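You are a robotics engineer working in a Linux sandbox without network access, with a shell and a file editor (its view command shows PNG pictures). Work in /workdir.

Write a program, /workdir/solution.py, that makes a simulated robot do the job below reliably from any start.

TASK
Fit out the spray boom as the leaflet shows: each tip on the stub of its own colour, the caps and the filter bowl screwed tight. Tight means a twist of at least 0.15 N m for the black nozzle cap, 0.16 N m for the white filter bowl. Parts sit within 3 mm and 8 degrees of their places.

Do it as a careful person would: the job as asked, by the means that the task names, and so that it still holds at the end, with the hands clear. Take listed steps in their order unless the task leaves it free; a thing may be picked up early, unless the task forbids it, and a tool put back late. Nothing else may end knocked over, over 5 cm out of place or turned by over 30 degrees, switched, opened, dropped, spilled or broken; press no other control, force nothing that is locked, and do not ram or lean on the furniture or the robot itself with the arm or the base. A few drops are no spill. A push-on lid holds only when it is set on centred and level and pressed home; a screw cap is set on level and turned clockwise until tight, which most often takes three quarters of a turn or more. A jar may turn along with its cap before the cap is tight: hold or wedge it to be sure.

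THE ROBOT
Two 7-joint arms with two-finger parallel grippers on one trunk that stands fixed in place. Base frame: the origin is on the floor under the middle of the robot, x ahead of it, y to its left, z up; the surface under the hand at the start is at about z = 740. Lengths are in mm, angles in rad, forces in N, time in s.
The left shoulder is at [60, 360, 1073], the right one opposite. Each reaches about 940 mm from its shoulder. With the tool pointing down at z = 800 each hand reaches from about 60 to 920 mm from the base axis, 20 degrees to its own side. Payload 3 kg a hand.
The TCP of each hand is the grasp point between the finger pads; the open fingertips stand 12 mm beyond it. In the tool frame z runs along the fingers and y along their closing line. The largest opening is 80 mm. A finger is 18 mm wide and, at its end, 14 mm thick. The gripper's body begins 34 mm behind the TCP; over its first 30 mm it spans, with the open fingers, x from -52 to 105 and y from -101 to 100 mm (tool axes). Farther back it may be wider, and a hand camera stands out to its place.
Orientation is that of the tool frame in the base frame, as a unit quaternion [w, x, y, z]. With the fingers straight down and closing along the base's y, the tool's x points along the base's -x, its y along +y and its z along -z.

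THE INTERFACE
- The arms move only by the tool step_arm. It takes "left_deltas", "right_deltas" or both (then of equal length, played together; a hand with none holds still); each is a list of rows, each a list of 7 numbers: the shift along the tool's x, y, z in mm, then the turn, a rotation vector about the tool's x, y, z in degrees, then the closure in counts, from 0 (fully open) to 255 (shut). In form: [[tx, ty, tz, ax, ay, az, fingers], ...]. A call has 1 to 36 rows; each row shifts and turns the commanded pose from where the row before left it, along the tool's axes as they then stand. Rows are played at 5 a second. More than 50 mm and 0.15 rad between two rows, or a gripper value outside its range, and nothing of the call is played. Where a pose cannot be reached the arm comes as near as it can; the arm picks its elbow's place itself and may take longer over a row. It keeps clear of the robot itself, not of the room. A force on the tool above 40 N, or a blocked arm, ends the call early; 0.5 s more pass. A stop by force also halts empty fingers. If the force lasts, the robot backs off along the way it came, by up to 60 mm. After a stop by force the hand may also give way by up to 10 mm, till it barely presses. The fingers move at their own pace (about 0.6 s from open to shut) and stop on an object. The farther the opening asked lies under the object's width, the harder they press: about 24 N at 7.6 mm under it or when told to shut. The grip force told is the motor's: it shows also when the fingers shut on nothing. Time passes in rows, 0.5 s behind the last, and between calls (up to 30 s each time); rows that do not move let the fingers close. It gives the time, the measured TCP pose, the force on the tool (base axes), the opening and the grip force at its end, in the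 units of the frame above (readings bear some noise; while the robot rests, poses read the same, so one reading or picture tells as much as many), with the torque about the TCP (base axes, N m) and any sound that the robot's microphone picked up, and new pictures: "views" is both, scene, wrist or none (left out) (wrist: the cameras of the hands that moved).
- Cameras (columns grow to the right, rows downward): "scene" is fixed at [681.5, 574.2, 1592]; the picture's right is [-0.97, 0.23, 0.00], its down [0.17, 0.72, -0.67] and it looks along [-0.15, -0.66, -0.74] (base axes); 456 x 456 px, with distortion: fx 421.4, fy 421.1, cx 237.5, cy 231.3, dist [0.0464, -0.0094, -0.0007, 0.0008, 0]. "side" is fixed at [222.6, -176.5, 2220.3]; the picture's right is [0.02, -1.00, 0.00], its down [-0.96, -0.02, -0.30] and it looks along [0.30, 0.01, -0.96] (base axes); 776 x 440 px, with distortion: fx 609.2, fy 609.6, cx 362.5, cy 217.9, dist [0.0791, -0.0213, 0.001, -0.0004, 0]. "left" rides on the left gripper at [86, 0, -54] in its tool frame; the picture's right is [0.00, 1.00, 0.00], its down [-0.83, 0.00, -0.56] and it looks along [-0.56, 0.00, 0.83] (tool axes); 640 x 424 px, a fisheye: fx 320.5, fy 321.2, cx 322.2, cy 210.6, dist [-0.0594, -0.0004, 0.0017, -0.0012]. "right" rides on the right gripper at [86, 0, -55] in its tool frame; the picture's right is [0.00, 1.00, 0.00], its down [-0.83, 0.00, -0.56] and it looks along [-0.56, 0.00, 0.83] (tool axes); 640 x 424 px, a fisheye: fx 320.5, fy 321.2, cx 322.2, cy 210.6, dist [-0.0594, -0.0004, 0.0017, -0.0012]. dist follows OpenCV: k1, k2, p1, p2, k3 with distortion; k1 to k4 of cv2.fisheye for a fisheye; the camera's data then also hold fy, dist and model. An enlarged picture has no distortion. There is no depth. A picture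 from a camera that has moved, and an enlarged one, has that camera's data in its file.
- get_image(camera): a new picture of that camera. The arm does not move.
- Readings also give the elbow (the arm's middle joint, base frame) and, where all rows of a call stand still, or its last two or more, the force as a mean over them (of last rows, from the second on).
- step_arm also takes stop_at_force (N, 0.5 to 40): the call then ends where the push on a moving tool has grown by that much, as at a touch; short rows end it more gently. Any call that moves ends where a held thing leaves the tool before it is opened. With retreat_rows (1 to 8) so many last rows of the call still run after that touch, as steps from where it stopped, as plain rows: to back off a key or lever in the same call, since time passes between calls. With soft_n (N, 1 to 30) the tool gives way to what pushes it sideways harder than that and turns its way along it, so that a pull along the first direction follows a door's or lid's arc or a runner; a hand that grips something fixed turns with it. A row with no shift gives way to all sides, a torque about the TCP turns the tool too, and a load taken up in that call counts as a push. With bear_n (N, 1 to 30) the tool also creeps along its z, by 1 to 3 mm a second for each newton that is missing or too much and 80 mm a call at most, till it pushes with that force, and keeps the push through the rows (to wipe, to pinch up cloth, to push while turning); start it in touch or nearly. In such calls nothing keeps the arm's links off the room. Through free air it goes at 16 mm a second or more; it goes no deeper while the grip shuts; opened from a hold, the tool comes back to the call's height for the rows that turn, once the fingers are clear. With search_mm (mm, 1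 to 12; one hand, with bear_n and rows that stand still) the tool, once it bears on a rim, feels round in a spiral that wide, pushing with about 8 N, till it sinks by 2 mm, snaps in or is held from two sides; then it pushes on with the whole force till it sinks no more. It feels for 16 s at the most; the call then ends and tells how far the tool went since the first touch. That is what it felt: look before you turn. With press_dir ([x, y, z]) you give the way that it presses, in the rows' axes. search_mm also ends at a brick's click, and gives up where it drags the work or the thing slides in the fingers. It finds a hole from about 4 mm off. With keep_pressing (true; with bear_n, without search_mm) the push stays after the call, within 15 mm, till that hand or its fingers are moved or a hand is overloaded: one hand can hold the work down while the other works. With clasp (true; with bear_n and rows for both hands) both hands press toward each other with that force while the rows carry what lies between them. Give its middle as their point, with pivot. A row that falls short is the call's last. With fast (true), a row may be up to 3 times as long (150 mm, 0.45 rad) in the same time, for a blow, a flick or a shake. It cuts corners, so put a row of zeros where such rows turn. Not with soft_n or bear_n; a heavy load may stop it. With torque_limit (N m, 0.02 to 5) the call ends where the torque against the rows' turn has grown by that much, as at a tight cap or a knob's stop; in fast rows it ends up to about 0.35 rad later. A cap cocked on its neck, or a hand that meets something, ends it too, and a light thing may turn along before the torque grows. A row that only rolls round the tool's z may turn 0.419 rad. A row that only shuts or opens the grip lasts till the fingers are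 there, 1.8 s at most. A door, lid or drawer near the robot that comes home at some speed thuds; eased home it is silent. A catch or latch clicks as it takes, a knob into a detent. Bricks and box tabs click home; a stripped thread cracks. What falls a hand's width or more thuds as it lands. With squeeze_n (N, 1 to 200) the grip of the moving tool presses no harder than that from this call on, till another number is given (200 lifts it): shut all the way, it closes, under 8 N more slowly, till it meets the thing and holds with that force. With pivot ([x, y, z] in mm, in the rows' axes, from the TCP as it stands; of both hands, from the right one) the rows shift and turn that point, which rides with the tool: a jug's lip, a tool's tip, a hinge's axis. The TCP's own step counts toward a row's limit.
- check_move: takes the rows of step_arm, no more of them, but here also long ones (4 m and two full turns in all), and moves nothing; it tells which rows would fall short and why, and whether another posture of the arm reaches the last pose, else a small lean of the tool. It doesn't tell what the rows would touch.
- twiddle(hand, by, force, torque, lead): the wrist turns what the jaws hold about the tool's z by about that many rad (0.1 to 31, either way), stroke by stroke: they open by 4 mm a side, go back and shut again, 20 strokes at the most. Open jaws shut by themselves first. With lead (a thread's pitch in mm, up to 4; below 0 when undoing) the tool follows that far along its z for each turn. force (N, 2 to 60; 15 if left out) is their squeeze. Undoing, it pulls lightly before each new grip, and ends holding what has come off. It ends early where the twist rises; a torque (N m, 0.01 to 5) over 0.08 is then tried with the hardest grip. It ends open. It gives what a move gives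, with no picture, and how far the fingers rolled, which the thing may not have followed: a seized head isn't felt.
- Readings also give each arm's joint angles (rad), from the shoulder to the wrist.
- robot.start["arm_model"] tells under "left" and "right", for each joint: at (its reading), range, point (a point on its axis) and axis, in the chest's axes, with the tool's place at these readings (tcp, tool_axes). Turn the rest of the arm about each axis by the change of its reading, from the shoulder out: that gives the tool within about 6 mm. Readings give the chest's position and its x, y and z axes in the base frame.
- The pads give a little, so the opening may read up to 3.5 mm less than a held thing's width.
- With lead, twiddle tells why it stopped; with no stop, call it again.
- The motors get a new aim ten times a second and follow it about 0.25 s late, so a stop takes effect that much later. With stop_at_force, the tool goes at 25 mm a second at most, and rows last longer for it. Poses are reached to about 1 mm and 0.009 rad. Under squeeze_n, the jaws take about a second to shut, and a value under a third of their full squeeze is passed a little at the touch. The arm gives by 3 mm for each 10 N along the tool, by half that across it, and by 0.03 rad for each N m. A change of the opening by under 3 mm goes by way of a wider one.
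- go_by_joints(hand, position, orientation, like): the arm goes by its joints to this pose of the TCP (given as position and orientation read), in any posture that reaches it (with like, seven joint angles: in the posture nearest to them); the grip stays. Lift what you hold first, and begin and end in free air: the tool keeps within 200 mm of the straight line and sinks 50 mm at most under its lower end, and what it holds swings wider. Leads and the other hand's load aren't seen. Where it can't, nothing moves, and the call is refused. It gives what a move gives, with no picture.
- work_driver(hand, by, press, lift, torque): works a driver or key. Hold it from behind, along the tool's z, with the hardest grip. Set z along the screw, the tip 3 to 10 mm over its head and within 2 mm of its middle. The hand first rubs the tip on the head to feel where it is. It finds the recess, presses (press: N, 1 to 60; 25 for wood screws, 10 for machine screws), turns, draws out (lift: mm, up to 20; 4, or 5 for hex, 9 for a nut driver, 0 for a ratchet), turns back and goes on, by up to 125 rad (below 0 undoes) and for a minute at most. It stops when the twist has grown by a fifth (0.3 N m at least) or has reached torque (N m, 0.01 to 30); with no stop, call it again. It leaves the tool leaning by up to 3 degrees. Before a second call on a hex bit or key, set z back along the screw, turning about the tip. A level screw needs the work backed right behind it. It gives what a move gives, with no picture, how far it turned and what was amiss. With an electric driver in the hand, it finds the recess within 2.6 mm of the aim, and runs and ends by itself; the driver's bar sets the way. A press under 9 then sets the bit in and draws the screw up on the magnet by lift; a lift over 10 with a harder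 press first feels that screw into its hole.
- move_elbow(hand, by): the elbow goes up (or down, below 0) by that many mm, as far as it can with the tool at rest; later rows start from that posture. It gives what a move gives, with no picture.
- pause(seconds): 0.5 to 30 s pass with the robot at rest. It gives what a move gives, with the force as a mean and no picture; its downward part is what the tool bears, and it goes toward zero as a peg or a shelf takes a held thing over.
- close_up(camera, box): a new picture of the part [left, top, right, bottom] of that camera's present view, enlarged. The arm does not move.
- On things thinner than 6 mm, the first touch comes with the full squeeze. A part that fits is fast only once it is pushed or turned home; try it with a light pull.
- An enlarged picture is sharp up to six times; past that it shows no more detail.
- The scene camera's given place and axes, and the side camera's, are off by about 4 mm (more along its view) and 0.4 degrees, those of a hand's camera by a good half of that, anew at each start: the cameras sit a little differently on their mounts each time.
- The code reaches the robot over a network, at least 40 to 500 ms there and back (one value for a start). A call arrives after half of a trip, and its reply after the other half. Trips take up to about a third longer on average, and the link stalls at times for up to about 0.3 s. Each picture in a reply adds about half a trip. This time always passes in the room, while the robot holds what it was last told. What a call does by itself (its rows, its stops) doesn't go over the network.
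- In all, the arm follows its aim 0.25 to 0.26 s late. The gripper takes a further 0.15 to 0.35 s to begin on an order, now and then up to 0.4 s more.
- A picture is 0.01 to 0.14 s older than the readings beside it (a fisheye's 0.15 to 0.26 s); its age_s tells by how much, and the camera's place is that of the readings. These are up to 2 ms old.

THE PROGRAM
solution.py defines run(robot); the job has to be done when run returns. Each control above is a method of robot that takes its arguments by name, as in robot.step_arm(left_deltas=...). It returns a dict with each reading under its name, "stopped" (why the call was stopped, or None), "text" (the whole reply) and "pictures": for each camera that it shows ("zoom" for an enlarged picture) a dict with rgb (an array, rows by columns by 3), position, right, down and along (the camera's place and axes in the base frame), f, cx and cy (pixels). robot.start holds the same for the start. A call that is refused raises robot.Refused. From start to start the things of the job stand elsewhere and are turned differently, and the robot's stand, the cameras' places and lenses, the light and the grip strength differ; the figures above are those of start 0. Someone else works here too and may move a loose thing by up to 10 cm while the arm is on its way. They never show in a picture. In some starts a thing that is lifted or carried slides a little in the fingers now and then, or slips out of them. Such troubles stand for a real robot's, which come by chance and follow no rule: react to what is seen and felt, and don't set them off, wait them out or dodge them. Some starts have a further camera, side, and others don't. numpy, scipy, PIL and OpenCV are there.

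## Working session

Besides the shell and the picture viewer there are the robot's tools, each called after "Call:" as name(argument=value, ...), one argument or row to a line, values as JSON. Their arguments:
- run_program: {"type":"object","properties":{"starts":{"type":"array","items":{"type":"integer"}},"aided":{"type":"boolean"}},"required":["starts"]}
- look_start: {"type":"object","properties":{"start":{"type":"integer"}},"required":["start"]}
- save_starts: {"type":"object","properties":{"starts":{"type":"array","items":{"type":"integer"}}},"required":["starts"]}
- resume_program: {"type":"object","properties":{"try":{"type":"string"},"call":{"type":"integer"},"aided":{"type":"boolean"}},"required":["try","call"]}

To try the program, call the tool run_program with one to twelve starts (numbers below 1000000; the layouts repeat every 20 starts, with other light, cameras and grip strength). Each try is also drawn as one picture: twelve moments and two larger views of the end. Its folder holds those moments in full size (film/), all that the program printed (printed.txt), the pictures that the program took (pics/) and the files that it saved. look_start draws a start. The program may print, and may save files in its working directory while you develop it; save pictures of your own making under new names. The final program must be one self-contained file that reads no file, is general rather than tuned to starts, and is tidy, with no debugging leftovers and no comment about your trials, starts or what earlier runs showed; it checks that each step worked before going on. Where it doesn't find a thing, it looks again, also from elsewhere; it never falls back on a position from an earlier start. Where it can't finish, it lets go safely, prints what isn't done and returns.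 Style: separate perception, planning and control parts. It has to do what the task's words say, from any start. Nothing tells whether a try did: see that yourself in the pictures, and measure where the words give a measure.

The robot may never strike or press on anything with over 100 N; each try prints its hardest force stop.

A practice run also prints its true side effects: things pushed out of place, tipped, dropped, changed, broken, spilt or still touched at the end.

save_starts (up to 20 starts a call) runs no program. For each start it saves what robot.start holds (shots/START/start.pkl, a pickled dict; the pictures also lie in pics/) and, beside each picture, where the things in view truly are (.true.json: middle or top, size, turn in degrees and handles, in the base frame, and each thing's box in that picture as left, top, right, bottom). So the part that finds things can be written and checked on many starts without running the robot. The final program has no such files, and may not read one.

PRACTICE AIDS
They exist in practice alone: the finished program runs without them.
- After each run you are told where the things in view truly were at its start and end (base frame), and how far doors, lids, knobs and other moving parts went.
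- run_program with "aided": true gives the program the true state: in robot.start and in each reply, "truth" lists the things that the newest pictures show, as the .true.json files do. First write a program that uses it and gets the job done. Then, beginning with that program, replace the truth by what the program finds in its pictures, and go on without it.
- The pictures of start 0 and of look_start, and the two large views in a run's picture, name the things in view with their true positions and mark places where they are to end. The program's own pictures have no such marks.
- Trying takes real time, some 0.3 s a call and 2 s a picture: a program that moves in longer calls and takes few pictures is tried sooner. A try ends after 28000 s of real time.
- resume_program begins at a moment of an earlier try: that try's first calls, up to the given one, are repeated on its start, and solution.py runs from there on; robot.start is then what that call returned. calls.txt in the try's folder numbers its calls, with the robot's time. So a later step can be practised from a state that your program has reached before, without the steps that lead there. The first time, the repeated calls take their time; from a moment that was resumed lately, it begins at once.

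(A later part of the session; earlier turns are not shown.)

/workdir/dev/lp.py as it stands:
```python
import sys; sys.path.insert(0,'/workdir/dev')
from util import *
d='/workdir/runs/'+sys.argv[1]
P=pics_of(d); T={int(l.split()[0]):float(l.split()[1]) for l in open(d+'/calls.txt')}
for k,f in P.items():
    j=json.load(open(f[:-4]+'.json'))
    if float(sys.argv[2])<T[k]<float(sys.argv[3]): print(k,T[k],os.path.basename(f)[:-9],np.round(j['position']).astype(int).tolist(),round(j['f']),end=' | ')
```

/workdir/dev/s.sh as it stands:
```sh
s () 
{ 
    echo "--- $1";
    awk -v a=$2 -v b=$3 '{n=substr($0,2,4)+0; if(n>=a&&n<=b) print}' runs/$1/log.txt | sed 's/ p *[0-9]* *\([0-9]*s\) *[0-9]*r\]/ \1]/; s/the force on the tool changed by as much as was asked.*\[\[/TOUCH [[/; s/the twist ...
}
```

Call:
run_program(
  starts=[61,71,73,74,76,77,78,79],
  aided=true,
)

```text
start 61: the program ran to its end; ended at 631 s after 430 calls; force stops 0; side effects: none; picture: runs/032_start61/film.png
truly, at the start (base frame, mm): white nozzle strainer middle [706.0, 213.0, 753.0], turned 171.0 degrees; brass swirl core middle [588.0, 356.0, 766.0], turned -103.0 degrees; green nozzle tip middle [549.0, -156.0, 748.0], turned 171.0 degrees; white nozzle strainer middle [424.0, 272.0, 753.0], turned 136.0 degrees; brass swirl core middle [578.0, 311.0, 766.0], turned -103.0 degrees; yellow nozzle tip middle [648.0, -494.0, 748.0], turned 6.0 degrees; white nozzle strainer middle [734.0, -140.0, 753.0], turned -20.0 degrees; brass swirl core middle [568.0, 266.0, 766.0], turned -103.0 degrees; red nozzle tip middle [493.0, -316.0, 748.0], turned 148.0 degrees; white nozzle strainer middle [744.0, 243.0, 753.0], turned 29.0 degrees; brass swirl core middle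 [558.0, 222.0, 766.0], turned -103.0 degrees; blue nozzle tip middle [772.0, -257.0, 748.0], turned -133.0 degrees; orange filter screen middle [650.0, -25.0, 762.0], turned -123.0 degrees; black nozzle cap middle [688.0, -138.0, 751.0], turned 18.0 degrees; black nozzle cap middle [782.0, -369.0, 751.0], turned -26.0 degrees; black nozzle cap middle [665.0, -341.0, 751.0], turned -40.0 degrees
truly, at the end (base frame, mm): white nozzle strainer middle [600.0, 105.0, 797.0], turned 155.0 degrees; brass swirl core middle [600.0, 105.0, 819.0], turned -133.0 degrees; green nozzle tip middle [549.0, -156.0, 748.0], turned 171.0 degrees; white nozzle strainer middle [600.0, -138.0, 797.0], turned 121.0 degrees; brass swirl core middle [578.0, 311.0, 766.0], turned -103.0 degrees; yellow nozzle tip middle [648.0, -494.0, 748.0], turned 6.0 degrees; white nozzle strainer middle [600.0, -225.0, 797.0], turned -14.0 degrees; brass swirl core middle [568.0, 266.0, 766.0], turned -103.0 degrees; red nozzle tip middle [493.0, -316.0, 748.0], turned 148.0 degrees; white nozzle strainer middle [600.0, 18.0, 797.0], turned 30.0 degrees; brass swirl core middle [558.0, 222.0, 766.0], turned -103.0 degrees; blue nozzle tip middle [772.0, -257.0, 748.0], turned -133.0 degrees; orange filter screen middle [650.0, -25.0, 762.0], turned -123.0 degrees; black nozzle cap middle [688.0, -138.0, 751.0], turned 18.0 degrees; black nozzle cap middle [782.0, -369.0, 751.0], turned -26.0 degrees; black nozzle cap middle [665.0, -341.0, 751.0], turned -40.0 degrees
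429 Stopped: not found: core
end 430 calls 119 pics 631 s 769 real 116 cpu 322 MB

start 71: the program ran to its end; ended at 2059 s after 1225 calls; force stops 1, the hardest at 66 N; side effects: none; picture: runs/032_start71/film.png
truly, at the start (base frame, mm): white nozzle strainer middle [751.0, 88.0, 753.0], turned -86.0 degrees; brass swirl core middle [464.0, 239.0, 766.0], turned -81.0 degrees; green nozzle tip middle [475.0, -481.0, 748.0], turned -4.0 degrees; white nozzle strainer middle [528.0, -35.0, 753.0], turned -48.0 degrees; brass swirl core middle [471.0, 193.0, 766.0], turned -81.0 degrees; yellow nozzle tip middle [532.0, -589.0, 748.0], turned 177.0 degrees; white nozzle strainer middle [715.0, -58.0, 753.0], turned -160.0 degrees; brass swirl core middle [478.0, 148.0, 766.0], turned -81.0 degrees; red nozzle tip middle [649.0, -635.0, 748.0], turned -38.0 degrees; white nozzle strainer middle [484.0, -213.0, 753.0], turned -153.0 degrees; brass swirl core middle [486.0, 102.0, 766.0], turned -81.0 degrees; blue nozzle tip middle [608.0, -388.0, 748.0], turned -174.0 degrees; orange filter screen middle [666.0, 319.0, 762.0], turned -1.0 degrees; black nozzle cap middle [679.0, -555.0, 751.0], turned -141.0 degrees; black nozzle cap middle [466.0, -145.0, 751.0], turned 157.0 degrees; black nozzle cap middle [669.0, -435.0, 751.0], turned 163.0 degrees
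truly, at the end (base frame, mm): white nozzle strainer middle [600.0, 5.0, 797.0], turned 147.0 degrees; brass swirl core middle [600.0, 5.0, 816.0], turned -97.0 degrees; green nozzle tip middle [599.0, 5.0, 824.0], turned 10.0 degrees; white nozzle strainer middle [600.0, -238.0, 797.0], turned -41.0 degrees; brass swirl core middle [600.0, -82.0, 816.0], turned -91.0 degrees; yellow nozzle tip middle [600.0, -82.0, 824.0], turned -167.0 degrees; white nozzle strainer middle [600.0, -82.0, 797.0], turned -150.0 degrees; brass swirl core middle [600.0, -238.0, 816.0], turned -76.0 degrees; red nozzle tip middle [600.0, -237.0, 824.0], turned -24.0 degrees; white nozzle strainer middle [600.0, -325.0, 797.0], turned 174.0 degrees; brass swirl core middle [600.0, -324.0, 816.0], turned -97.0 degrees; blue nozzle tip middle [601.0, -324.0, 824.0], turned 97.0 degrees; orange filter screen middle [855.0, -46.0, 762.0], turned -116.0 degrees; black nozzle cap middle [600.0, -325.0, 817.0], turned -155.0 degrees; black nozzle cap middle [600.0, 5.0, 817.0], turned 146.0 degrees; black nozzle cap middle [600.0, -238.0, 817.0], turned 146.0 degrees
1223 Stopped: not found: screen
end 1225 calls 231 pics 2059 s 2012 real 211 cpu 320 MB

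start 73: the program ran to its end; ended at 1008 s after 639 calls; force stops 0; side effects: none; picture: runs/032_start73/film.png
truly, at the start (base frame, mm): white nozzle strainer middle [694.0, 439.0, 753.0], turned -98.0 degrees; brass swirl core middle [703.0, 366.0, 766.0], turned -82.0 degrees; green nozzle tip middle [600.0, -371.0, 748.0], turned 104.0 degrees; white nozzle strainer middle [846.0, -72.0, 753.0], turned 52.0 degrees; brass swirl core middle [710.0, 321.0, 766.0], turned -82.0 degrees; yellow nozzle tip middle [582.0, -461.0, 748.0], turned 91.0 degrees; white nozzle strainer middle [797.0, 161.0, 753.0], turned -11.0 degrees; brass swirl core middle [716.0, 275.0, 766.0], turned -82.0 degrees; red nozzle tip middle [888.0, -436.0, 748.0], turned -27.0 degrees; white nozzle strainer middle [640.0, 289.0, 753.0], turned 127.0 degrees; brass swirl core middle [723.0, 230.0, 766.0], turned -82.0 degrees; blue nozzle tip middle [752.0, -117.0, 748.0], turned 119.0 degrees; orange filter screen middle [756.0, -3.0, 762.0], turned 135.0 degrees; black nozzle cap middle [819.0, -370.0, 751.0], turned -60.0 degrees; black nozzle cap middle [494.0, -480.0, 751.0], turned 80.0 degrees; black nozzle cap middle [657.0, -548.0, 751.0], turned 107.0 degrees
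truly, at the end (base frame, mm): white nozzle strainer middle [700.0, 105.0, 797.0], turned -35.0 degrees; brass swirl core middle [700.0, 105.0, 816.0], turned -82.0 degrees; green nozzle tip middle [600.0, -371.0, 748.0], turned 104.0 degrees; white nozzle strainer middle [700.0, -225.0, 797.0], turned 57.0 degrees; brass swirl core middle [700.0, 19.0, 819.0], turned -92.0 degrees; yellow nozzle tip middle [582.0, -461.0, 748.0], turned 91.0 degrees; white nozzle strainer middle [700.0, -138.0, 797.0], turned 109.0 degrees; brass swirl core middle [716.0, 275.0, 766.0], turned -82.0 degrees; red nozzle tip middle [888.0, -436.0, 748.0], turned -27.0 degrees; white nozzle strainer middle [700.0, 18.0, 797.0], turned 109.0 degrees; brass swirl core middle [723.0, 230.0, 766.0], turned -82.0 degrees; blue nozzle tip middle [752.0, -117.0, 748.0], turned 119.0 degrees; orange filter screen middle [756.0, -3.0, 762.0], turned 135.0 degrees; black nozzle cap middle [819.0, -370.0, 751.0], turned -60.0 degrees; black nozzle cap middle [494.0, -480.0, 751.0], turned 80.0 degrees; black nozzle cap middle [657.0, -548.0, 751.0], turned 107.0 degrees
638 Stopped: not found: core
end 639 calls 145 pics 1008 s 1105 real 161 cpu 311 MB

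start 74: the program ran to its end; ended at 1712 s after 859 calls; force stops 0; side effects: none; picture: runs/032_start74/film.png
truly, at the start (base frame, mm): white nozzle strainer middle [759.0, -83.0, 753.0], turned 162.0 degrees; brass swirl core middle [468.0, 287.0, 766.0], turned -83.0 degrees; green nozzle tip middle [668.0, -122.0, 748.0], turned -158.0 degrees; white nozzle strainer middle [475.0, 380.0, 753.0], turned -40.0 degrees; brass swirl core middle [474.0, 242.0, 766.0], turned -83.0 degrees; yellow nozzle tip middle [504.0, -413.0, 748.0], turned -90.0 degrees; white nozzle strainer middle [535.0, 56.0, 753.0], turned 0.0 degrees; brass swirl core middle [479.0, 196.0, 766.0], turned -83.0 degrees; red nozzle tip middle [703.0, -285.0, 748.0], turned 126.0 degrees; white nozzle strainer middle [665.0, 73.0, 753.0], turned 87.0 degrees; brass swirl core middle [485.0, 150.0, 766.0], turned -83.0 degrees; blue nozzle tip middle [513.0, -134.0, 748.0], turned 15.0 degrees; orange filter screen middle [627.0, 288.0, 762.0], turned -124.0 degrees; black nozzle cap middle [483.0, -564.0, 751.0], turned -157.0 degrees; black nozzle cap middle [460.0, -99.0, 751.0], turned -177.0 degrees; black nozzle cap middle [706.0, -192.0, 751.0], turned -2.0 degrees
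truly, at the end (base frame, mm): white nozzle strainer middle [600.0, -225.0, 797.0], turned 168.0 degrees; brass swirl core middle [600.0, 105.0, 816.0], turned -82.0 degrees; green nozzle tip middle [600.0, 105.0, 824.0], turned -126.0 degrees; white nozzle strainer middle [600.0, 105.0, 797.0], turned -57.0 degrees; brass swirl core middle [600.0, -225.0, 816.0], turned -65.0 degrees; yellow nozzle tip middle [600.0, 18.0, 824.0], turned -75.0 degrees; white nozzle strainer middle [600.0, -138.0, 797.0], turned 8.0 degrees; brass swirl core middle [600.0, 18.0, 816.0], turned -97.0 degrees; red nozzle tip middle [600.0, -138.0, 824.0], turned 127.0 degrees; white nozzle strainer middle [600.0, 18.0, 797.0], turned 91.0 degrees; brass swirl core middle [600.0, -138.0, 816.0], turned -82.0 degrees; blue nozzle tip middle [600.0, -225.0, 824.0], turned 14.0 degrees; orange filter screen middle [600.0, -60.0, 814.0], turned -130.0 degrees; black nozzle cap middle [600.0, -225.0, 817.0], turned 161.0 degrees; black nozzle cap middle [600.0, 105.0, 817.0], turned 171.0 degrees; black nozzle cap middle [600.0, 18.0, 817.0], turned -13.0 degrees
859 The boom is fitted out
end 859 calls 152 pics 1712 s 1612 real 127 cpu 303 MB

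start 76: the program ran to its end; ended at 761 s after 465 calls; force stops 0; side effects: none; picture: runs/032_start76/film.png
truly, at the start (base frame, mm): white nozzle strainer middle [560.0, 244.0, 753.0], turned 176.0 degrees; brass swirl core middle [635.0, 281.0, 766.0], turned -84.0 degrees; green nozzle tip middle [741.0, -514.0, 748.0], turned 120.0 degrees; white nozzle strainer middle [570.0, 111.0, 753.0], turned -174.0 degrees; brass swirl core middle [640.0, 236.0, 766.0], turned -84.0 degrees; yellow nozzle tip middle [688.0, -305.0, 748.0], turned 75.0 degrees; white nozzle strainer middle [687.0, 343.0, 753.0], turned -153.0 degrees; brass swirl core middle [645.0, 190.0, 766.0], turned -84.0 degrees; red nozzle tip middle [550.0, -303.0, 748.0], turned -149.0 degrees; white nozzle strainer middle [762.0, 195.0, 753.0], turned 151.0 degrees; brass swirl core middle [650.0, 144.0, 766.0], turned -84.0 degrees; blue nozzle tip middle [683.0, -490.0, 748.0], turned 76.0 degrees; orange filter screen middle [486.0, -85.0, 762.0], turned 87.0 degrees; black nozzle cap middle [532.0, -522.0, 751.0], turned -120.0 degrees; black nozzle cap middle [734.0, -465.0, 751.0], turned 90.0 degrees; black nozzle cap middle [483.0, -444.0, 751.0], turned -25.0 degrees
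truly, at the end (base frame, mm): white nozzle strainer middle [560.0, 244.0, 753.0], turned 176.0 degrees; brass swirl core middle [635.0, 281.0, 766.0], turned -84.0 degrees; green nozzle tip middle [741.0, -514.0, 748.0], turned 120.0 degrees; white nozzle strainer middle [526.0, -103.0, 746.0], turned -129.0 degrees; brass swirl core middle [640.0, 236.0, 766.0], turned -84.0 degrees; yellow nozzle tip middle [688.0, -305.0, 748.0], turned 75.0 degrees; white nozzle strainer middle [687.0, 343.0, 753.0], turned -153.0 degrees; brass swirl core middle [645.0, 190.0, 766.0], turned -84.0 degrees; red nozzle tip middle [550.0, -303.0, 748.0], turned -149.0 degrees; white nozzle strainer middle [650.0, -31.0, 822.0], turned 151.0 degrees; brass swirl core middle [650.0, 144.0, 766.0], turned -84.0 degrees; blue nozzle tip middle [683.0, -490.0, 748.0], turned 76.0 degrees; orange filter screen middle [486.0, -85.0, 762.0], turned 87.0 degrees; black nozzle cap middle [532.0, -522.0, 751.0], turned -120.0 degrees; black nozzle cap middle [734.0, -465.0, 751.0], turned 90.0 degrees; black nozzle cap middle [483.0, -444.0, 751.0], turned -25.0 degrees
464 Stopped: not found: strainer
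end 465 calls 126 pics 761 s 856 real 150 cpu 317 MB

start 77: the program ran to its end; ended at 2364 s after 1086 calls; force stops 1, the hardest at 40 N; side effects: none; picture: runs/032_start77/film.png
truly, at the start (base frame, mm): white nozzle strainer middle [740.0, 238.0, 753.0], turned 22.0 degrees; brass swirl core middle [488.0, 290.0, 766.0], turned -97.0 degrees; green nozzle tip middle [564.0, -562.0, 748.0], turned -147.0 degrees; white nozzle strainer middle [495.0, 61.0, 753.0], turned 53.0 degrees; brass swirl core middle [483.0, 244.0, 766.0], turned -97.0 degrees; yellow nozzle tip middle [575.0, -173.0, 756.0], turned -177.0 degrees; white nozzle strainer middle [630.0, 245.0, 753.0], turned 127.0 degrees; brass swirl core middle [478.0, 199.0, 766.0], turned -97.0 degrees; red nozzle tip middle [483.0, -499.0, 748.0], turned 106.0 degrees; white nozzle strainer middle [685.0, -54.0, 753.0], turned -83.0 degrees; brass swirl core middle [472.0, 153.0, 766.0], turned -97.0 degrees; blue nozzle tip middle [724.0, -457.0, 748.0], turned 46.0 degrees; orange filter screen middle [644.0, 432.0, 762.0], turned -54.0 degrees; black nozzle cap middle [669.0, -274.0, 751.0], turned 129.0 degrees; black nozzle cap middle [759.0, -85.0, 751.0], turned -115.0 degrees; black nozzle cap middle [656.0, -160.0, 751.0], turned 35.0 degrees
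truly, at the end (base frame, mm): white nozzle strainer middle [600.0, 18.0, 797.0], turned -12.0 degrees; brass swirl core middle [600.0, 105.0, 816.0], turned -113.0 degrees; green nozzle tip middle [600.0, 105.0, 824.0], turned -121.0 degrees; white nozzle strainer middle [600.0, 105.0, 797.0], turned 78.0 degrees; brass swirl core middle [600.0, 19.0, 816.0], turned -97.0 degrees; yellow nozzle tip middle [600.0, 19.0, 824.0], turned -162.0 degrees; white nozzle strainer middle [600.0, -138.0, 797.0], turned 79.0 degrees; brass swirl core middle [600.0, -137.0, 816.0], turned -98.0 degrees; red nozzle tip middle [601.0, -137.0, 824.0], turned 103.0 degrees; white nozzle strainer middle [600.0, -225.0, 797.0], turned -80.0 degrees; brass swirl core middle [600.0, -225.0, 816.0], turned -90.0 degrees; blue nozzle tip middle [600.0, -225.0, 824.0], turned 77.0 degrees; orange filter screen middle [600.0, -60.0, 814.0], turned -69.0 degrees; black nozzle cap middle [600.0, -225.0, 817.0], turned 106.0 degrees; black nozzle cap middle [600.0, 18.0, 817.0], turned -128.0 degrees; black nozzle cap middle [600.0, -138.0, 817.0], turned 22.0 degrees
1086 The boom is fitted out
end 1086 calls 181 pics 2364 s 2068 real 241 cpu 308 MB

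start 78: the program ran to its end; ended at 2175 s after 1126 calls; force stops 0; side effects: none; picture: runs/032_start78/film.png
truly, at the start (base frame, mm): white nozzle strainer middle [828.0, 280.0, 753.0], turned 53.0 degrees; brass swirl core middle [687.0, 206.0, 766.0], turned -78.0 degrees; green nozzle tip middle [654.0, -438.0, 748.0], turned 3.0 degrees; white nozzle strainer middle [785.0, 290.0, 753.0], turned -34.0 degrees; brass swirl core middle [697.0, 161.0, 766.0], turned -78.0 degrees; yellow nozzle tip middle [541.0, -524.0, 748.0], turned 66.0 degrees; white nozzle strainer middle [796.0, -94.0, 753.0], turned -150.0 degrees; brass swirl core middle [707.0, 116.0, 766.0], turned -78.0 degrees; red nozzle tip middle [836.0, -549.0, 748.0], turned -146.0 degrees; white nozzle strainer middle [742.0, -98.0, 753.0], turned -101.0 degrees; brass swirl core middle [717.0, 71.0, 766.0], turned -78.0 degrees; blue nozzle tip middle [599.0, -288.0, 748.0], turned -100.0 degrees; orange filter screen middle [654.0, 318.0, 762.0], turned -64.0 degrees; black nozzle cap middle [692.0, -285.0, 751.0], turned -20.0 degrees; black nozzle cap middle [507.0, -304.0, 751.0], turned 21.0 degrees; black nozzle cap middle [849.0, -352.0, 751.0], turned 4.0 degrees
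truly, at the end (base frame, mm): white nozzle strainer middle [650.0, -32.0, 797.0], turned 37.0 degrees; brass swirl core middle [650.0, 55.0, 816.0], turned -93.0 degrees; green nozzle tip middle [650.0, 55.0, 824.0], turned 32.0 degrees; white nozzle strainer middle [650.0, 55.0, 797.0], turned -34.0 degrees; brass swirl core middle [650.0, -32.0, 816.0], turned -94.0 degrees; yellow nozzle tip middle [650.0, -32.0, 824.0], turned 78.0 degrees; white nozzle strainer middle [650.0, -188.0, 797.0], turned -172.0 degrees; brass swirl core middle [650.0, -188.0, 816.0], turned -108.0 degrees; red nozzle tip middle [650.0, -188.0, 824.0], turned -132.0 degrees; white nozzle strainer middle [650.0, -275.0, 797.0], turned 79.0 degrees; brass swirl core middle [650.0, -275.0, 816.0], turned -93.0 degrees; blue nozzle tip middle [650.0, -275.0, 824.0], turned 93.0 degrees; orange filter screen middle [650.0, -110.0, 814.0], turned 5.0 degrees; black nozzle cap middle [650.0, -275.0, 817.0], turned -35.0 degrees; black nozzle cap middle [650.0, -188.0, 817.0], turned 5.0 degrees; black nozzle cap middle [650.0, 55.0, 817.0], turned 4.0 degrees
1126 The boom is fitted out
end 1126 calls 239 pics 2175 s 2257 real 288 cpu 325 MB

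start 79: the program ran to its end; ended at 721 s after 531 calls; force stops 0; side effects: none; picture: runs/032_start79/film.png
truly, at the start (base frame, mm): white nozzle strainer middle [759.0, 357.0, 753.0], turned -25.0 degrees; brass swirl core middle [612.0, 334.0, 766.0], turned -90.0 degrees; green nozzle tip middle [694.0, -263.0, 760.0], turned 81.0 degrees; white nozzle strainer middle [841.0, 157.0, 753.0], turned -16.0 degrees; brass swirl core middle [612.0, 288.0, 766.0], turned -90.0 degrees; yellow nozzle tip middle [526.0, -257.0, 748.0], turned -143.0 degrees; white nozzle strainer middle [542.0, 344.0, 753.0], turned -83.0 degrees; brass swirl core middle [612.0, 242.0, 766.0], turned -90.0 degrees; red nozzle tip middle [490.0, -494.0, 748.0], turned 19.0 degrees; white nozzle strainer middle [540.0, 250.0, 753.0], turned -112.0 degrees; brass swirl core middle [612.0, 196.0, 766.0], turned -90.0 degrees; blue nozzle tip middle [813.0, -315.0, 748.0], turned -165.0 degrees; orange filter screen middle [821.0, 201.0, 762.0], turned -160.0 degrees; black nozzle cap middle [473.0, -565.0, 751.0], turned 128.0 degrees; black nozzle cap middle [558.0, -560.0, 751.0], turned -123.0 degrees; black nozzle cap middle [725.0, -123.0, 751.0], turned -45.0 degrees
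truly, at the end (base frame, mm): white nozzle strainer middle [600.0, -138.0, 797.0], turned -38.0 degrees; brass swirl core middle [600.0, 105.0, 816.0], turned -105.0 degrees; green nozzle tip middle [694.0, -263.0, 760.0], turned 81.0 degrees; white nozzle strainer middle [600.0, -225.0, 797.0], turned -12.0 degrees; brass swirl core middle [600.0, 18.0, 816.0], turned -106.0 degrees; yellow nozzle tip middle [526.0, -257.0, 748.0], turned -143.0 degrees; white nozzle strainer middle [600.0, 105.0, 797.0], turned -101.0 degrees; brass swirl core middle [600.0, -137.0, 819.0], turned -79.0 degrees; red nozzle tip middle [490.0, -494.0, 748.0], turned 19.0 degrees; white nozzle strainer middle [600.0, 18.0, 797.0], turned -124.0 degrees; brass swirl core middle [612.0, 196.0, 766.0], turned -90.0 degrees; blue nozzle tip middle [813.0, -315.0, 748.0], turned -165.0 degrees; orange filter screen middle [821.0, 201.0, 762.0], turned -160.0 degrees; black nozzle cap middle [473.0, -565.0, 751.0], turned 128.0 degrees; black nozzle cap middle [558.0, -560.0, 751.0], turned -123.0 degrees; black nozzle cap middle [725.0, -123.0, 751.0], turned -45.0 degrees
530 Stopped: not found: core
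end 531 calls 129 pics 721 s 856 real 126 cpu 306 MB
```

```bash
cd /workdir; . dev/s.sh; for r in 61 73 79 76; do n=$(grep -n "TEST DROP" runs/032_start$r/log.txt | tail -1 | cut -d: -f1); echo "== $r"; tail -n +$n runs/032_start$r/log.txt | grep -v -e "survey wall" -e "r\]      " -e unwi -e unwo | cut -c1-170 | head -22; done; grep -h "passed its limit" runs/032_start7[17]/log.txt | cut -c1-100
```

```text
== 61
[ 234 p 61    349s   449r] ## TEST DROP core [599.7 105.3 849.8]
[ 234 p 61    349s   449r] ## Trouble: the core has left the fingers
[ 240 p 62    357s   457r]   looked around [599.7 105.3 849.8] known 14
[ 243 p 63    360s   461r]   fitted core green rise 99.0 score 0.00 ERR [-0.17 -6.84 -5.88] tilt 0
[ 246 p 64    364s   466r]   fitted core green rise 99.0 score 0.00 ERR [-0.17 -6.84 -5.88] tilt 0
[ 249 p 65    369s   472r]   fitted core green rise 99.0 score 0.00 ERR [-0.17 -6.84 -5.88] tilt 0
[ 249 p 65    369s   472r] ## The core is not seen to sit right on the green socket
[ 259 p 65    384s   480r] ## Looking for: core
[ 315 p 83    446s   564r] ## Looking for: core
[ 372 p101    528s   665r] ## Looking for: core
[ 429 p119    613s   762r] ## Stopped: not found: core
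[ 430 p119    631s   769r] ## Not done: core on the green socket
[ 430 p119    631s   769r] ## Not done: core on the yellow socket
[ 430 p119    631s   769r] ## Not done: core on the red socket
[ 430 p119    631s   769r] ## Not done: core on the blue socket
[ 430 p119    631s   769r] ## Not done: green tip on the green socket
[ 430 p119    631s   769r] ## Not done: yellow tip on the yellow socket
[ 430 p119    631s   769r] ## Not done: red tip on the red socket
[ 430 p119    631s   769r] ## Not done: blue tip on the blue socket
[ 430 p119    631s   769r] ## Not done: cap on the green socket
[ 430 p119    631s   769r] ## Not done: cap on the yellow socket
[ 430 p119    631s   769r] ## Not done: cap on the red socket
== 73
[ 435 p 87    706s   782r] ## TEST DROP core [699.   16.7 850.4]
[ 435 p 87    706s   782r] ## Trouble: the core has left the fingers
[ 442 p 88    716s   791r]   looked around [699.   16.7 850.4] known 12
[ 445 p 89    719s   796r]   fitted core yellow rise 99.0 score 0.00 ERR [ 3.18  6.85 -5.88] tilt 0
[ 448 p 90    723s   800r]   fitted core yellow rise 99.0 score 0.00 ERR [ 3.18  6.85 -5.88] tilt 0
[ 451 p 91    728s   805r]   fitted core yellow rise 99.0 score 0.00 ERR [ 3.18  6.85 -5.88] tilt 0
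[ 451 p 91    728s   805r] ## The core is not seen to sit right on the yellow socket
[ 459 p 91    741s   813r] ## Looking for: core
[ 519 p109    810s   907r] ## Looking for: core
[ 580 p127    900s  1005r] ## Looking for: core
[ 638 p145    989s  1097r] ## Stopped: not found: core
[ 639 p145   1008s  1105r] ## Not done: core on the yellow socket
[ 639 p145   1008s  1105r] ## Not done: core on the red socket
[ 639 p145   1008s  1105r] ## Not done: core on the blue socket
[ 639 p145   1008s  1105r] ## Not done: green tip on the green socket
[ 639 p145   1008s  1105r] ## Not done: yellow tip on the yellow socket
[ 639 p145   1008s  1105r] ## Not done: red tip on the red socket
[ 639 p145   1008s  1105r] ## Not done: blue tip on the blue socket
[ 639 p145   1008s  1105r] ## Not done: cap on the green socket
[ 639 p145   1008s  1105r] ## Not done: cap on the yellow socket
[ 639 p145   1008s  1105r] ## Not done: cap on the red socket
[ 639 p145   1008s  1105r] ## Not done: cap on the blue socket
== 79
[ 325 p 71    446s   523r] ## TEST DROP core [ 599.2 -137.1  850.2]
[ 325 p 71    446s   523r] ## Trouble: the core has left the fingers
[ 332 p 72    456s   533r]   looked around [ 599.2 -137.1  850.2] known 11
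[ 335 p 73    461s   537r]   fitted core red rise 99.0 score 0.00 ERR [ 0.03 -1.44 -2.85] tilt 48
[ 338 p 74    464s   541r]   fitted core red rise 99.0 score 0.00 ERR [ 0.03 -1.44 -2.85] tilt 48
[ 341 p 75    469s   547r]   fitted core red rise 99.0 score 0.00 ERR [ 0.03 -1.44 -2.85] tilt 48
[ 341 p 75    469s   547r] ## The core is not seen to sit right on the red socket
[ 351 p 75    483s   556r] ## Looking for: core
[ 408 p 93    541s   642r] ## Looking for: core
[ 469 p111    617s   741r] ## Looking for: core
[ 530 p129    699s   845r] ## Stopped: not found: core
[ 531 p129    721s   856r] ## Not done: core on the red socket
[ 531 p129    721s   856r] ## Not done: core on the blue socket
[ 531 p129    721s   856r] ## Not done: green tip on the green socket
[ 531 p129    721s   856r] ## Not done: yellow tip on the yellow socket
[ 531 p129    721s   856r] ## Not done: red tip on the red socket
[ 531 p129    721s   856r] ## Not done: blue tip on the blue socket
[ 531 p129    721s   856r] ## Not done: cap on the green socket
[ 531 p129    721s   856r] ## Not done: cap on the yellow socket
[ 531 p129    721s   856r] ## Not done: cap on the red socket
[ 531 p129    721s   856r] ## Not done: cap on the blue socket
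[ 531 p129    721s   856r] ## Not done: screen on the filter socket
== 76
[ 248 p 68    414s   480r] ## TEST DROP strainer [650.2 -32.3 862.6]
[ 248 p 68    414s   480r] ## Trouble: the strainer has left the fingers
[ 256 p 69    425s   490r]   looked around [650.2 -32.3 862.6] known 17
[ 260 p 70    431s   496r]   fitted strainer yellow rise 99.0 score 0.00 ERR [ -0.04  -0.98 -24.86] tilt 84
[ 263 p 71    435s   499r]   fitted strainer yellow rise 99.0 score 0.00 ERR [ -0.04  -0.98 -24.86] tilt 84
[ 266 p 72    440s   504r]   fitted strainer yellow rise 99.0 score 0.00 ERR [ -0.04  -0.98 -24.86] tilt 84
[ 266 p 72    440s   504r] ## The strainer is not seen to sit right on the yellow socket
[ 278 p 72    459s   513r] ## Looking for: strainer
[ 338 p 90    532s   616r] ## Looking for: strainer
[ 400 p108    630s   732r] ## Looking for: strainer
[ 464 p126    735s   846r] ## Stopped: not found: strainer
[ 465 p126    761s   856r] ## Not done: strainer on the green socket
[ 465 p126    761s   856r] ## Not done: strainer on the yellow socket
[ 465 p126    761s   856r] ## Not done: strainer on the red socket
[ 465 p126    761s   856r] ## Not done: strainer on the blue socket
[ 465 p126    761s   856r] ## Not done: core on the green socket
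[ 465 p126    761s   856r] ## Not done: core on the yellow socket
[ 465 p126    761s   856r] ## Not done: core on the red socket
[ 465 p126    761s   856r] ## Not done: core on the blue socket
[ 465 p126    761s   856r] ## Not done: green tip on the green socket
[ 465 p126    761s   856r] ## Not done: yellow tip on the yellow socket
[ 465 p126    761s   856r] ## Not done: red tip on the red socket
[ 386 p 86    544s   638r]    stop step_arm stopped in row 11 (left hand): the force on the tool pas
[ 386 p 86    544s   638r] ## Trouble: the left hand was stopped: stopped in row 11 (left hand): the
[ 815 p149   1454s  1362r]    stop step_arm stopped in row 2 (right hand): the force on the tool pas
[ 815 p149   1454s  1362r] ## Trouble: the right hand was stopped: stopped in row 2 (right hand): th
```

```bash
cd /workdir; . dev/s.sh; m(){ grep -E "^($2) " runs/$1/moves.txt | sed -E 's/\[-?[0-9.]+, -?[0-9.]+, -?[0-9.]+, -?[0-9.]+, -?[0-9.]+, -?[0-9.]+, -?[0-9.]+\] \[[^]]*\]//' | cut -c1-170; echo; }; m 032_start61 "25[0-9]"; m 032_start79 "34[2-9]|35[01]"; m 032_start76 "26[7-9]|27[0-8]"; s 032_start71 350 400 | cut -c1-190 | grep -v "r\]      "; m 032_start71 "38[2-7]"; s 032_start77 795 822 | cut -c1-190;  m 032_start77 "81[0-6]"; python3 dev/lp.py 032_start61 358 370; python3 dev/lp.py 032_start79 458 470; python3 dev/lp.py 032_start76 428 442
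```

```text
250 step_arm left 1 [599.1, 106.3, 880.0]  29.0 [0.01, -0.02, 0.02] 
251 step_arm left 9 [599.3, 105.9, 855.1]  29.0 [-0.02, 0.01, -0.01] 
252 step_arm left 6 [599.0, 105.6, 830.0]  29.0 [0.01, 0.02, 0.01] 
253 step_arm left 2 [600.1, 105.6, 830.0]  29.0 [0.03, 0.02, -0.01] 
254 step_arm left 2 [600.1, 105.6, 830.1]  29.0 [0.0, 0.0, 0.01] 
255 step_arm left 2 [600.1, 105.6, 830.1]  29.0 [0.0, -0.02, -0.01] 
256 step_arm left 2 [599.9, 105.2, 830.1]  29.0 [0.04, -0.01, 0.03] 
257 step_arm left 1 [599.9, 105.3, 830.0]  16.2 [0.0, 0.01, -0.02] 
258 step_arm left 1 [599.9, 105.3, 830.0]  29.1 [-0.01, 0.01, 0.0] 
259 step_arm left 4 [599.2, 105.5, 854.4]  29.1 [0.01, -0.06, -0.03] 

342 step_arm left 1 [599.2, -136.5, 881.2]  29.1 [0.01, -0.01, 0.01] 
343 step_arm left 9 [600.5, -137.2, 856.8]  29.1 [-0.01, 0.02, 0.0] 
344 step_arm left 7 [599.1, -137.6, 830.7]  29.1 [0.0, 0.01, 0.0] 
345 step_arm left 2 [599.2, -138.5, 831.1]  29.1 [-0.01, 0.02, -0.02] 
346 step_arm left 2 [600.3, -139.0, 830.9]  29.1 [0.01, -0.02, -0.01] 
347 step_arm left 2 [600.4, -137.7, 830.8]  29.1 [0.03, 0.02, 0.02] 
348 step_arm left 2 [600.0, -138.2, 830.7]  29.1 [-0.01, 0.0, 0.0] 
349 step_arm left 1 [599.7, -137.7, 831.3]  15.8 [-0.03, -0.04, 0.02] 
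350 step_arm left 1 [599.3, -138.4, 830.2]  28.9 [-0.01, 0.0, -0.01] 
351 step_arm left 4 [599.5, -138.3, 854.3]  28.9 [0.02, 0.0, -0.01] 

267 step_arm left 1 [645.8, -24.2, 891.8]  30.0 [0.02, 0.02, 0.02] 
268 step_arm left 10 [648.6, -32.2, 855.0]  30.0 [0.0, 0.0, -0.01] 
269 step_arm left 6 [649.0, -32.2, 829.8]  30.0 [0.0, 0.02, 0.04] 
270 step_arm left 2 [649.7, -33.2, 830.2]  30.0 [0.0, 0.0, 0.01] 
271 step_arm left 2 [650.5, -32.6, 830.2]  30.0 [-0.02, 0.01, 0.01] 
272 step_arm left 2 [650.6, -32.3, 830.1]  30.0 [-0.03, 0.05, 0.0] 
273 step_arm left 2 [650.6, -32.3, 830.0]  30.0 [-0.03, 0.03, 0.03] 
274 step_arm left 2 [650.6, -32.3, 830.0]  30.0 [-0.02, 0.02, -0.01] 
275 step_arm left 2 [650.0, -31.8, 830.6]  30.0 [-0.01, 0.01, 0.01] 
276 step_arm left 1 [649.9, -31.8, 830.4]  26.3 [-0.04, 0.01, 0.0] 
277 step_arm left 1 [649.9, -31.9, 830.4]  30.2 [0.01, 0.01, 0.02] 
278 step_arm left 4 [649.1, -31.0, 854.6]  30.2 [-0.01, -0.02, 0.02] 

--- 032_start71
[ 350 481s]   let go at [ 599.96 -237.46  798.82] lean 0.1 F [-0.6  0.2 -1.2] op 12.9
[ 355 486s]   fitted strainer red rise -32.1 score 1.00 ERR [-0.06  0.31 -0.09] tilt 1
[ 355 486s] ## Fitted: strainer on the red socket
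[ 362 499s] sight True left strainer [850.53 124.58 746.45] lean 83 dir 35 score 0.57 ERR [ 0.53 -0.42  0.45] tilt 83 known 15
[ 363 499s]   plan left RELAY pick [854.1 127.1 756.9] yaw -145 tilt 49 op 28 place [ 446.8 -301.8  757.5] yaw -180 tilt 51
[ 374 519s]   picked op 12.6 grip [-21.56  -0.    -4.2 ] pitch -131.7 elbow [ 340.   195.6 1099. ]
[ 378 525s]   held score 0.59 shift [-0.46  0.03  0.01] turn 0.0 ERR [-0.29 -0.03  0.01] tilt 80
[ 380 530s]   let go at [ 428.24 -302.25  744.72] lean 79.4 F [-1.   0.1  1.3] op 12.6
[ 383 533s]    short left hand would fall short: row 10, 11 (row 10: the arm would meet the other arm; short by 23.0 mm and 0.0 rad; no clear posture reaches the last pose from here; it does
[ 386 544s]    stop step_arm stopped in row 11 (left hand): the force on the tool passed its limit at 66 N (the readings are from after the [[-0.3, 2.3, 1.4], [-1.1, 1.1, 0.1]]
[ 386 544s] ## Trouble: the left hand was stopped: stopped in row 11 (left hand): the force on the tool passed its limit at 66 N (the readings are from after the stop) (hand on the other arm
[ 386 544s]   unwinding [ 405.6 -189.1  993.4] yaw -20 tilt -1 [ 0.52  0.42  0.55  1.78 -0.24  0.98  0.81]
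[ 390 550s] ## unwound left [479.6 149.9 999.7] yaw 0 tilt 0 [ 0.41 -0.14  0.05  2.43  0.01  0.86  0.46]
[ 390 550s] ## Looking for: strainer
382 step_arm left 4 [446.4, -302.3, 783.1]  21.9 [0.0, 0.04, -0.01] 
385 step_arm left 36 [477.9, 152.0, 996.9]  21.9 [0.02, 0.0, 0.01] 
386 step_arm left 14 [405.6, -189.1, 993.4]  21.9 [-0.07, 0.01, -0.01] stopped in row 11 (left hand): the force on the tool passed its limit at 66 N (the readings are fro
387 step_arm left 2 [405.3, -189.4, 994.3]  21.9 [-0.37, 0.03, -0.12] 

--- 032_start77
[ 796 1419s] ## unwound right [ 480.3 -149.8  999.8] yaw -0 tilt -0 [ 0.43 -0.14  0.03  2.43  0.    0.85  0.46]
[ 799 1422s]   looked around [ 601.8 -225.   869.3] known 5
[ 802 1429s]   fitted cap blue rise 99.0 score 0.00 ERR [ 1.04 -3.56 -2.07] tilt 21
[ 805 1434s]   fitted cap blue rise 99.0 score 0.00 ERR [ 1.04 -3.56 -2.07] tilt 21
[ 808 1440s]   fitted cap blue rise 99.0 score 0.00 ERR [ 1.04 -3.56 -2.07] tilt 21
[ 808 1440s] ## The cap is not seen to sit right on the blue socket
[ 815 1454s]    stop step_arm stopped in row 2 (right hand): the force on the tool passed its limit at 40 N (the readings are from after the [[-0.2, -0.2, 0.2], [0.8, 0.1, -0.2]]
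[ 815 1454s] ## Trouble: the right hand was stopped: stopped in row 2 (right hand): the force on the tool passed its limit at 40 N (the readings are from after the stop); the commanded pose 
[ 815 1454s]   unwinding [ 598.  -225.4  836.2] yaw 14 tilt 1 [ 0.24  0.41  0.01  2.2  -0.01  0.55  0.  ]
[ 816 1455s]    stop step_arm stopped in row 4 (right hand): the held thing left the tool; the commanded pose is now the measured one [[0.5, 0.3, 0.0], [-0.6, -0.3, 0.6]]
[ 816 1455s] ## Trouble: the right hand does not get up
[ 816 1455s]   unwinding [ 598.  -223.1  872.1] yaw 14 tilt 0 [ 0.23  0.33  0.01  2.2  -0.    0.62  0.  ]
[ 817 1458s] ## Trouble: the cap has left the fingers
[ 817 1458s]   unwinding [ 598.2 -222.8  949.1] yaw 14 tilt 0 [0.23 0.18 0.02 2.17 0.   0.79 0.  ]
[ 820 1462s] ## unwound right [ 480.2 -149.7  999.9] yaw -0 tilt 0 [ 0.41 -0.14  0.05  2.43  0.01  0.85  0.45]
810 step_arm right 14 [599.3, -224.8, 857.5]  46.8 [-0.02, 0.02, -0.01] 
811 step_arm right 7 [599.2, -224.9, 832.1]  46.8 [0.02, -0.03, -0.01] 
812 step_arm right 2 [599.2, -224.9, 832.2]  46.8 [0.03, -0.03, -0.04] 
813 step_arm right 2 [599.7, -224.6, 831.8]  46.8 [0.01, 0.0, -0.04] 
814 step_arm right 1 [599.5, -224.9, 831.3]  31.4 [0.1, 0.03, 0.01] 
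815 step_arm right 7 [598.0, -225.4, 836.2]  30.9 [0.01, 0.04, 0.0] stopped in row 2 (right hand): the force on the tool passed its limit at 40 N (the readings are from a
816 step_arm right 9 [598.0, -223.1, 872.1]  14.4 [0.02, -0.03, 0.02] stopped in row 4 (right hand): the held thing left the tool; the commanded pose is now the measured 

243 360.3 276 [513, 104, 935] 1846 | 246 364.1 280 [544, 39, 934] 1848 | 249 369.3 283 [544, 171, 935] 1846 | 335 460.9 373 [513, -140, 935] 1846 | 338 463.7 376 [526, -181, 936] 1848 | 341 468.6 379 [570, -56, 936] 1848 | 260 431.2 296 [558, -30, 946] 1521 | 263 435.0 299 [567, -80, 947] 1555 | 266 440.7 302 [616, 56, 947] 1542 | 
```

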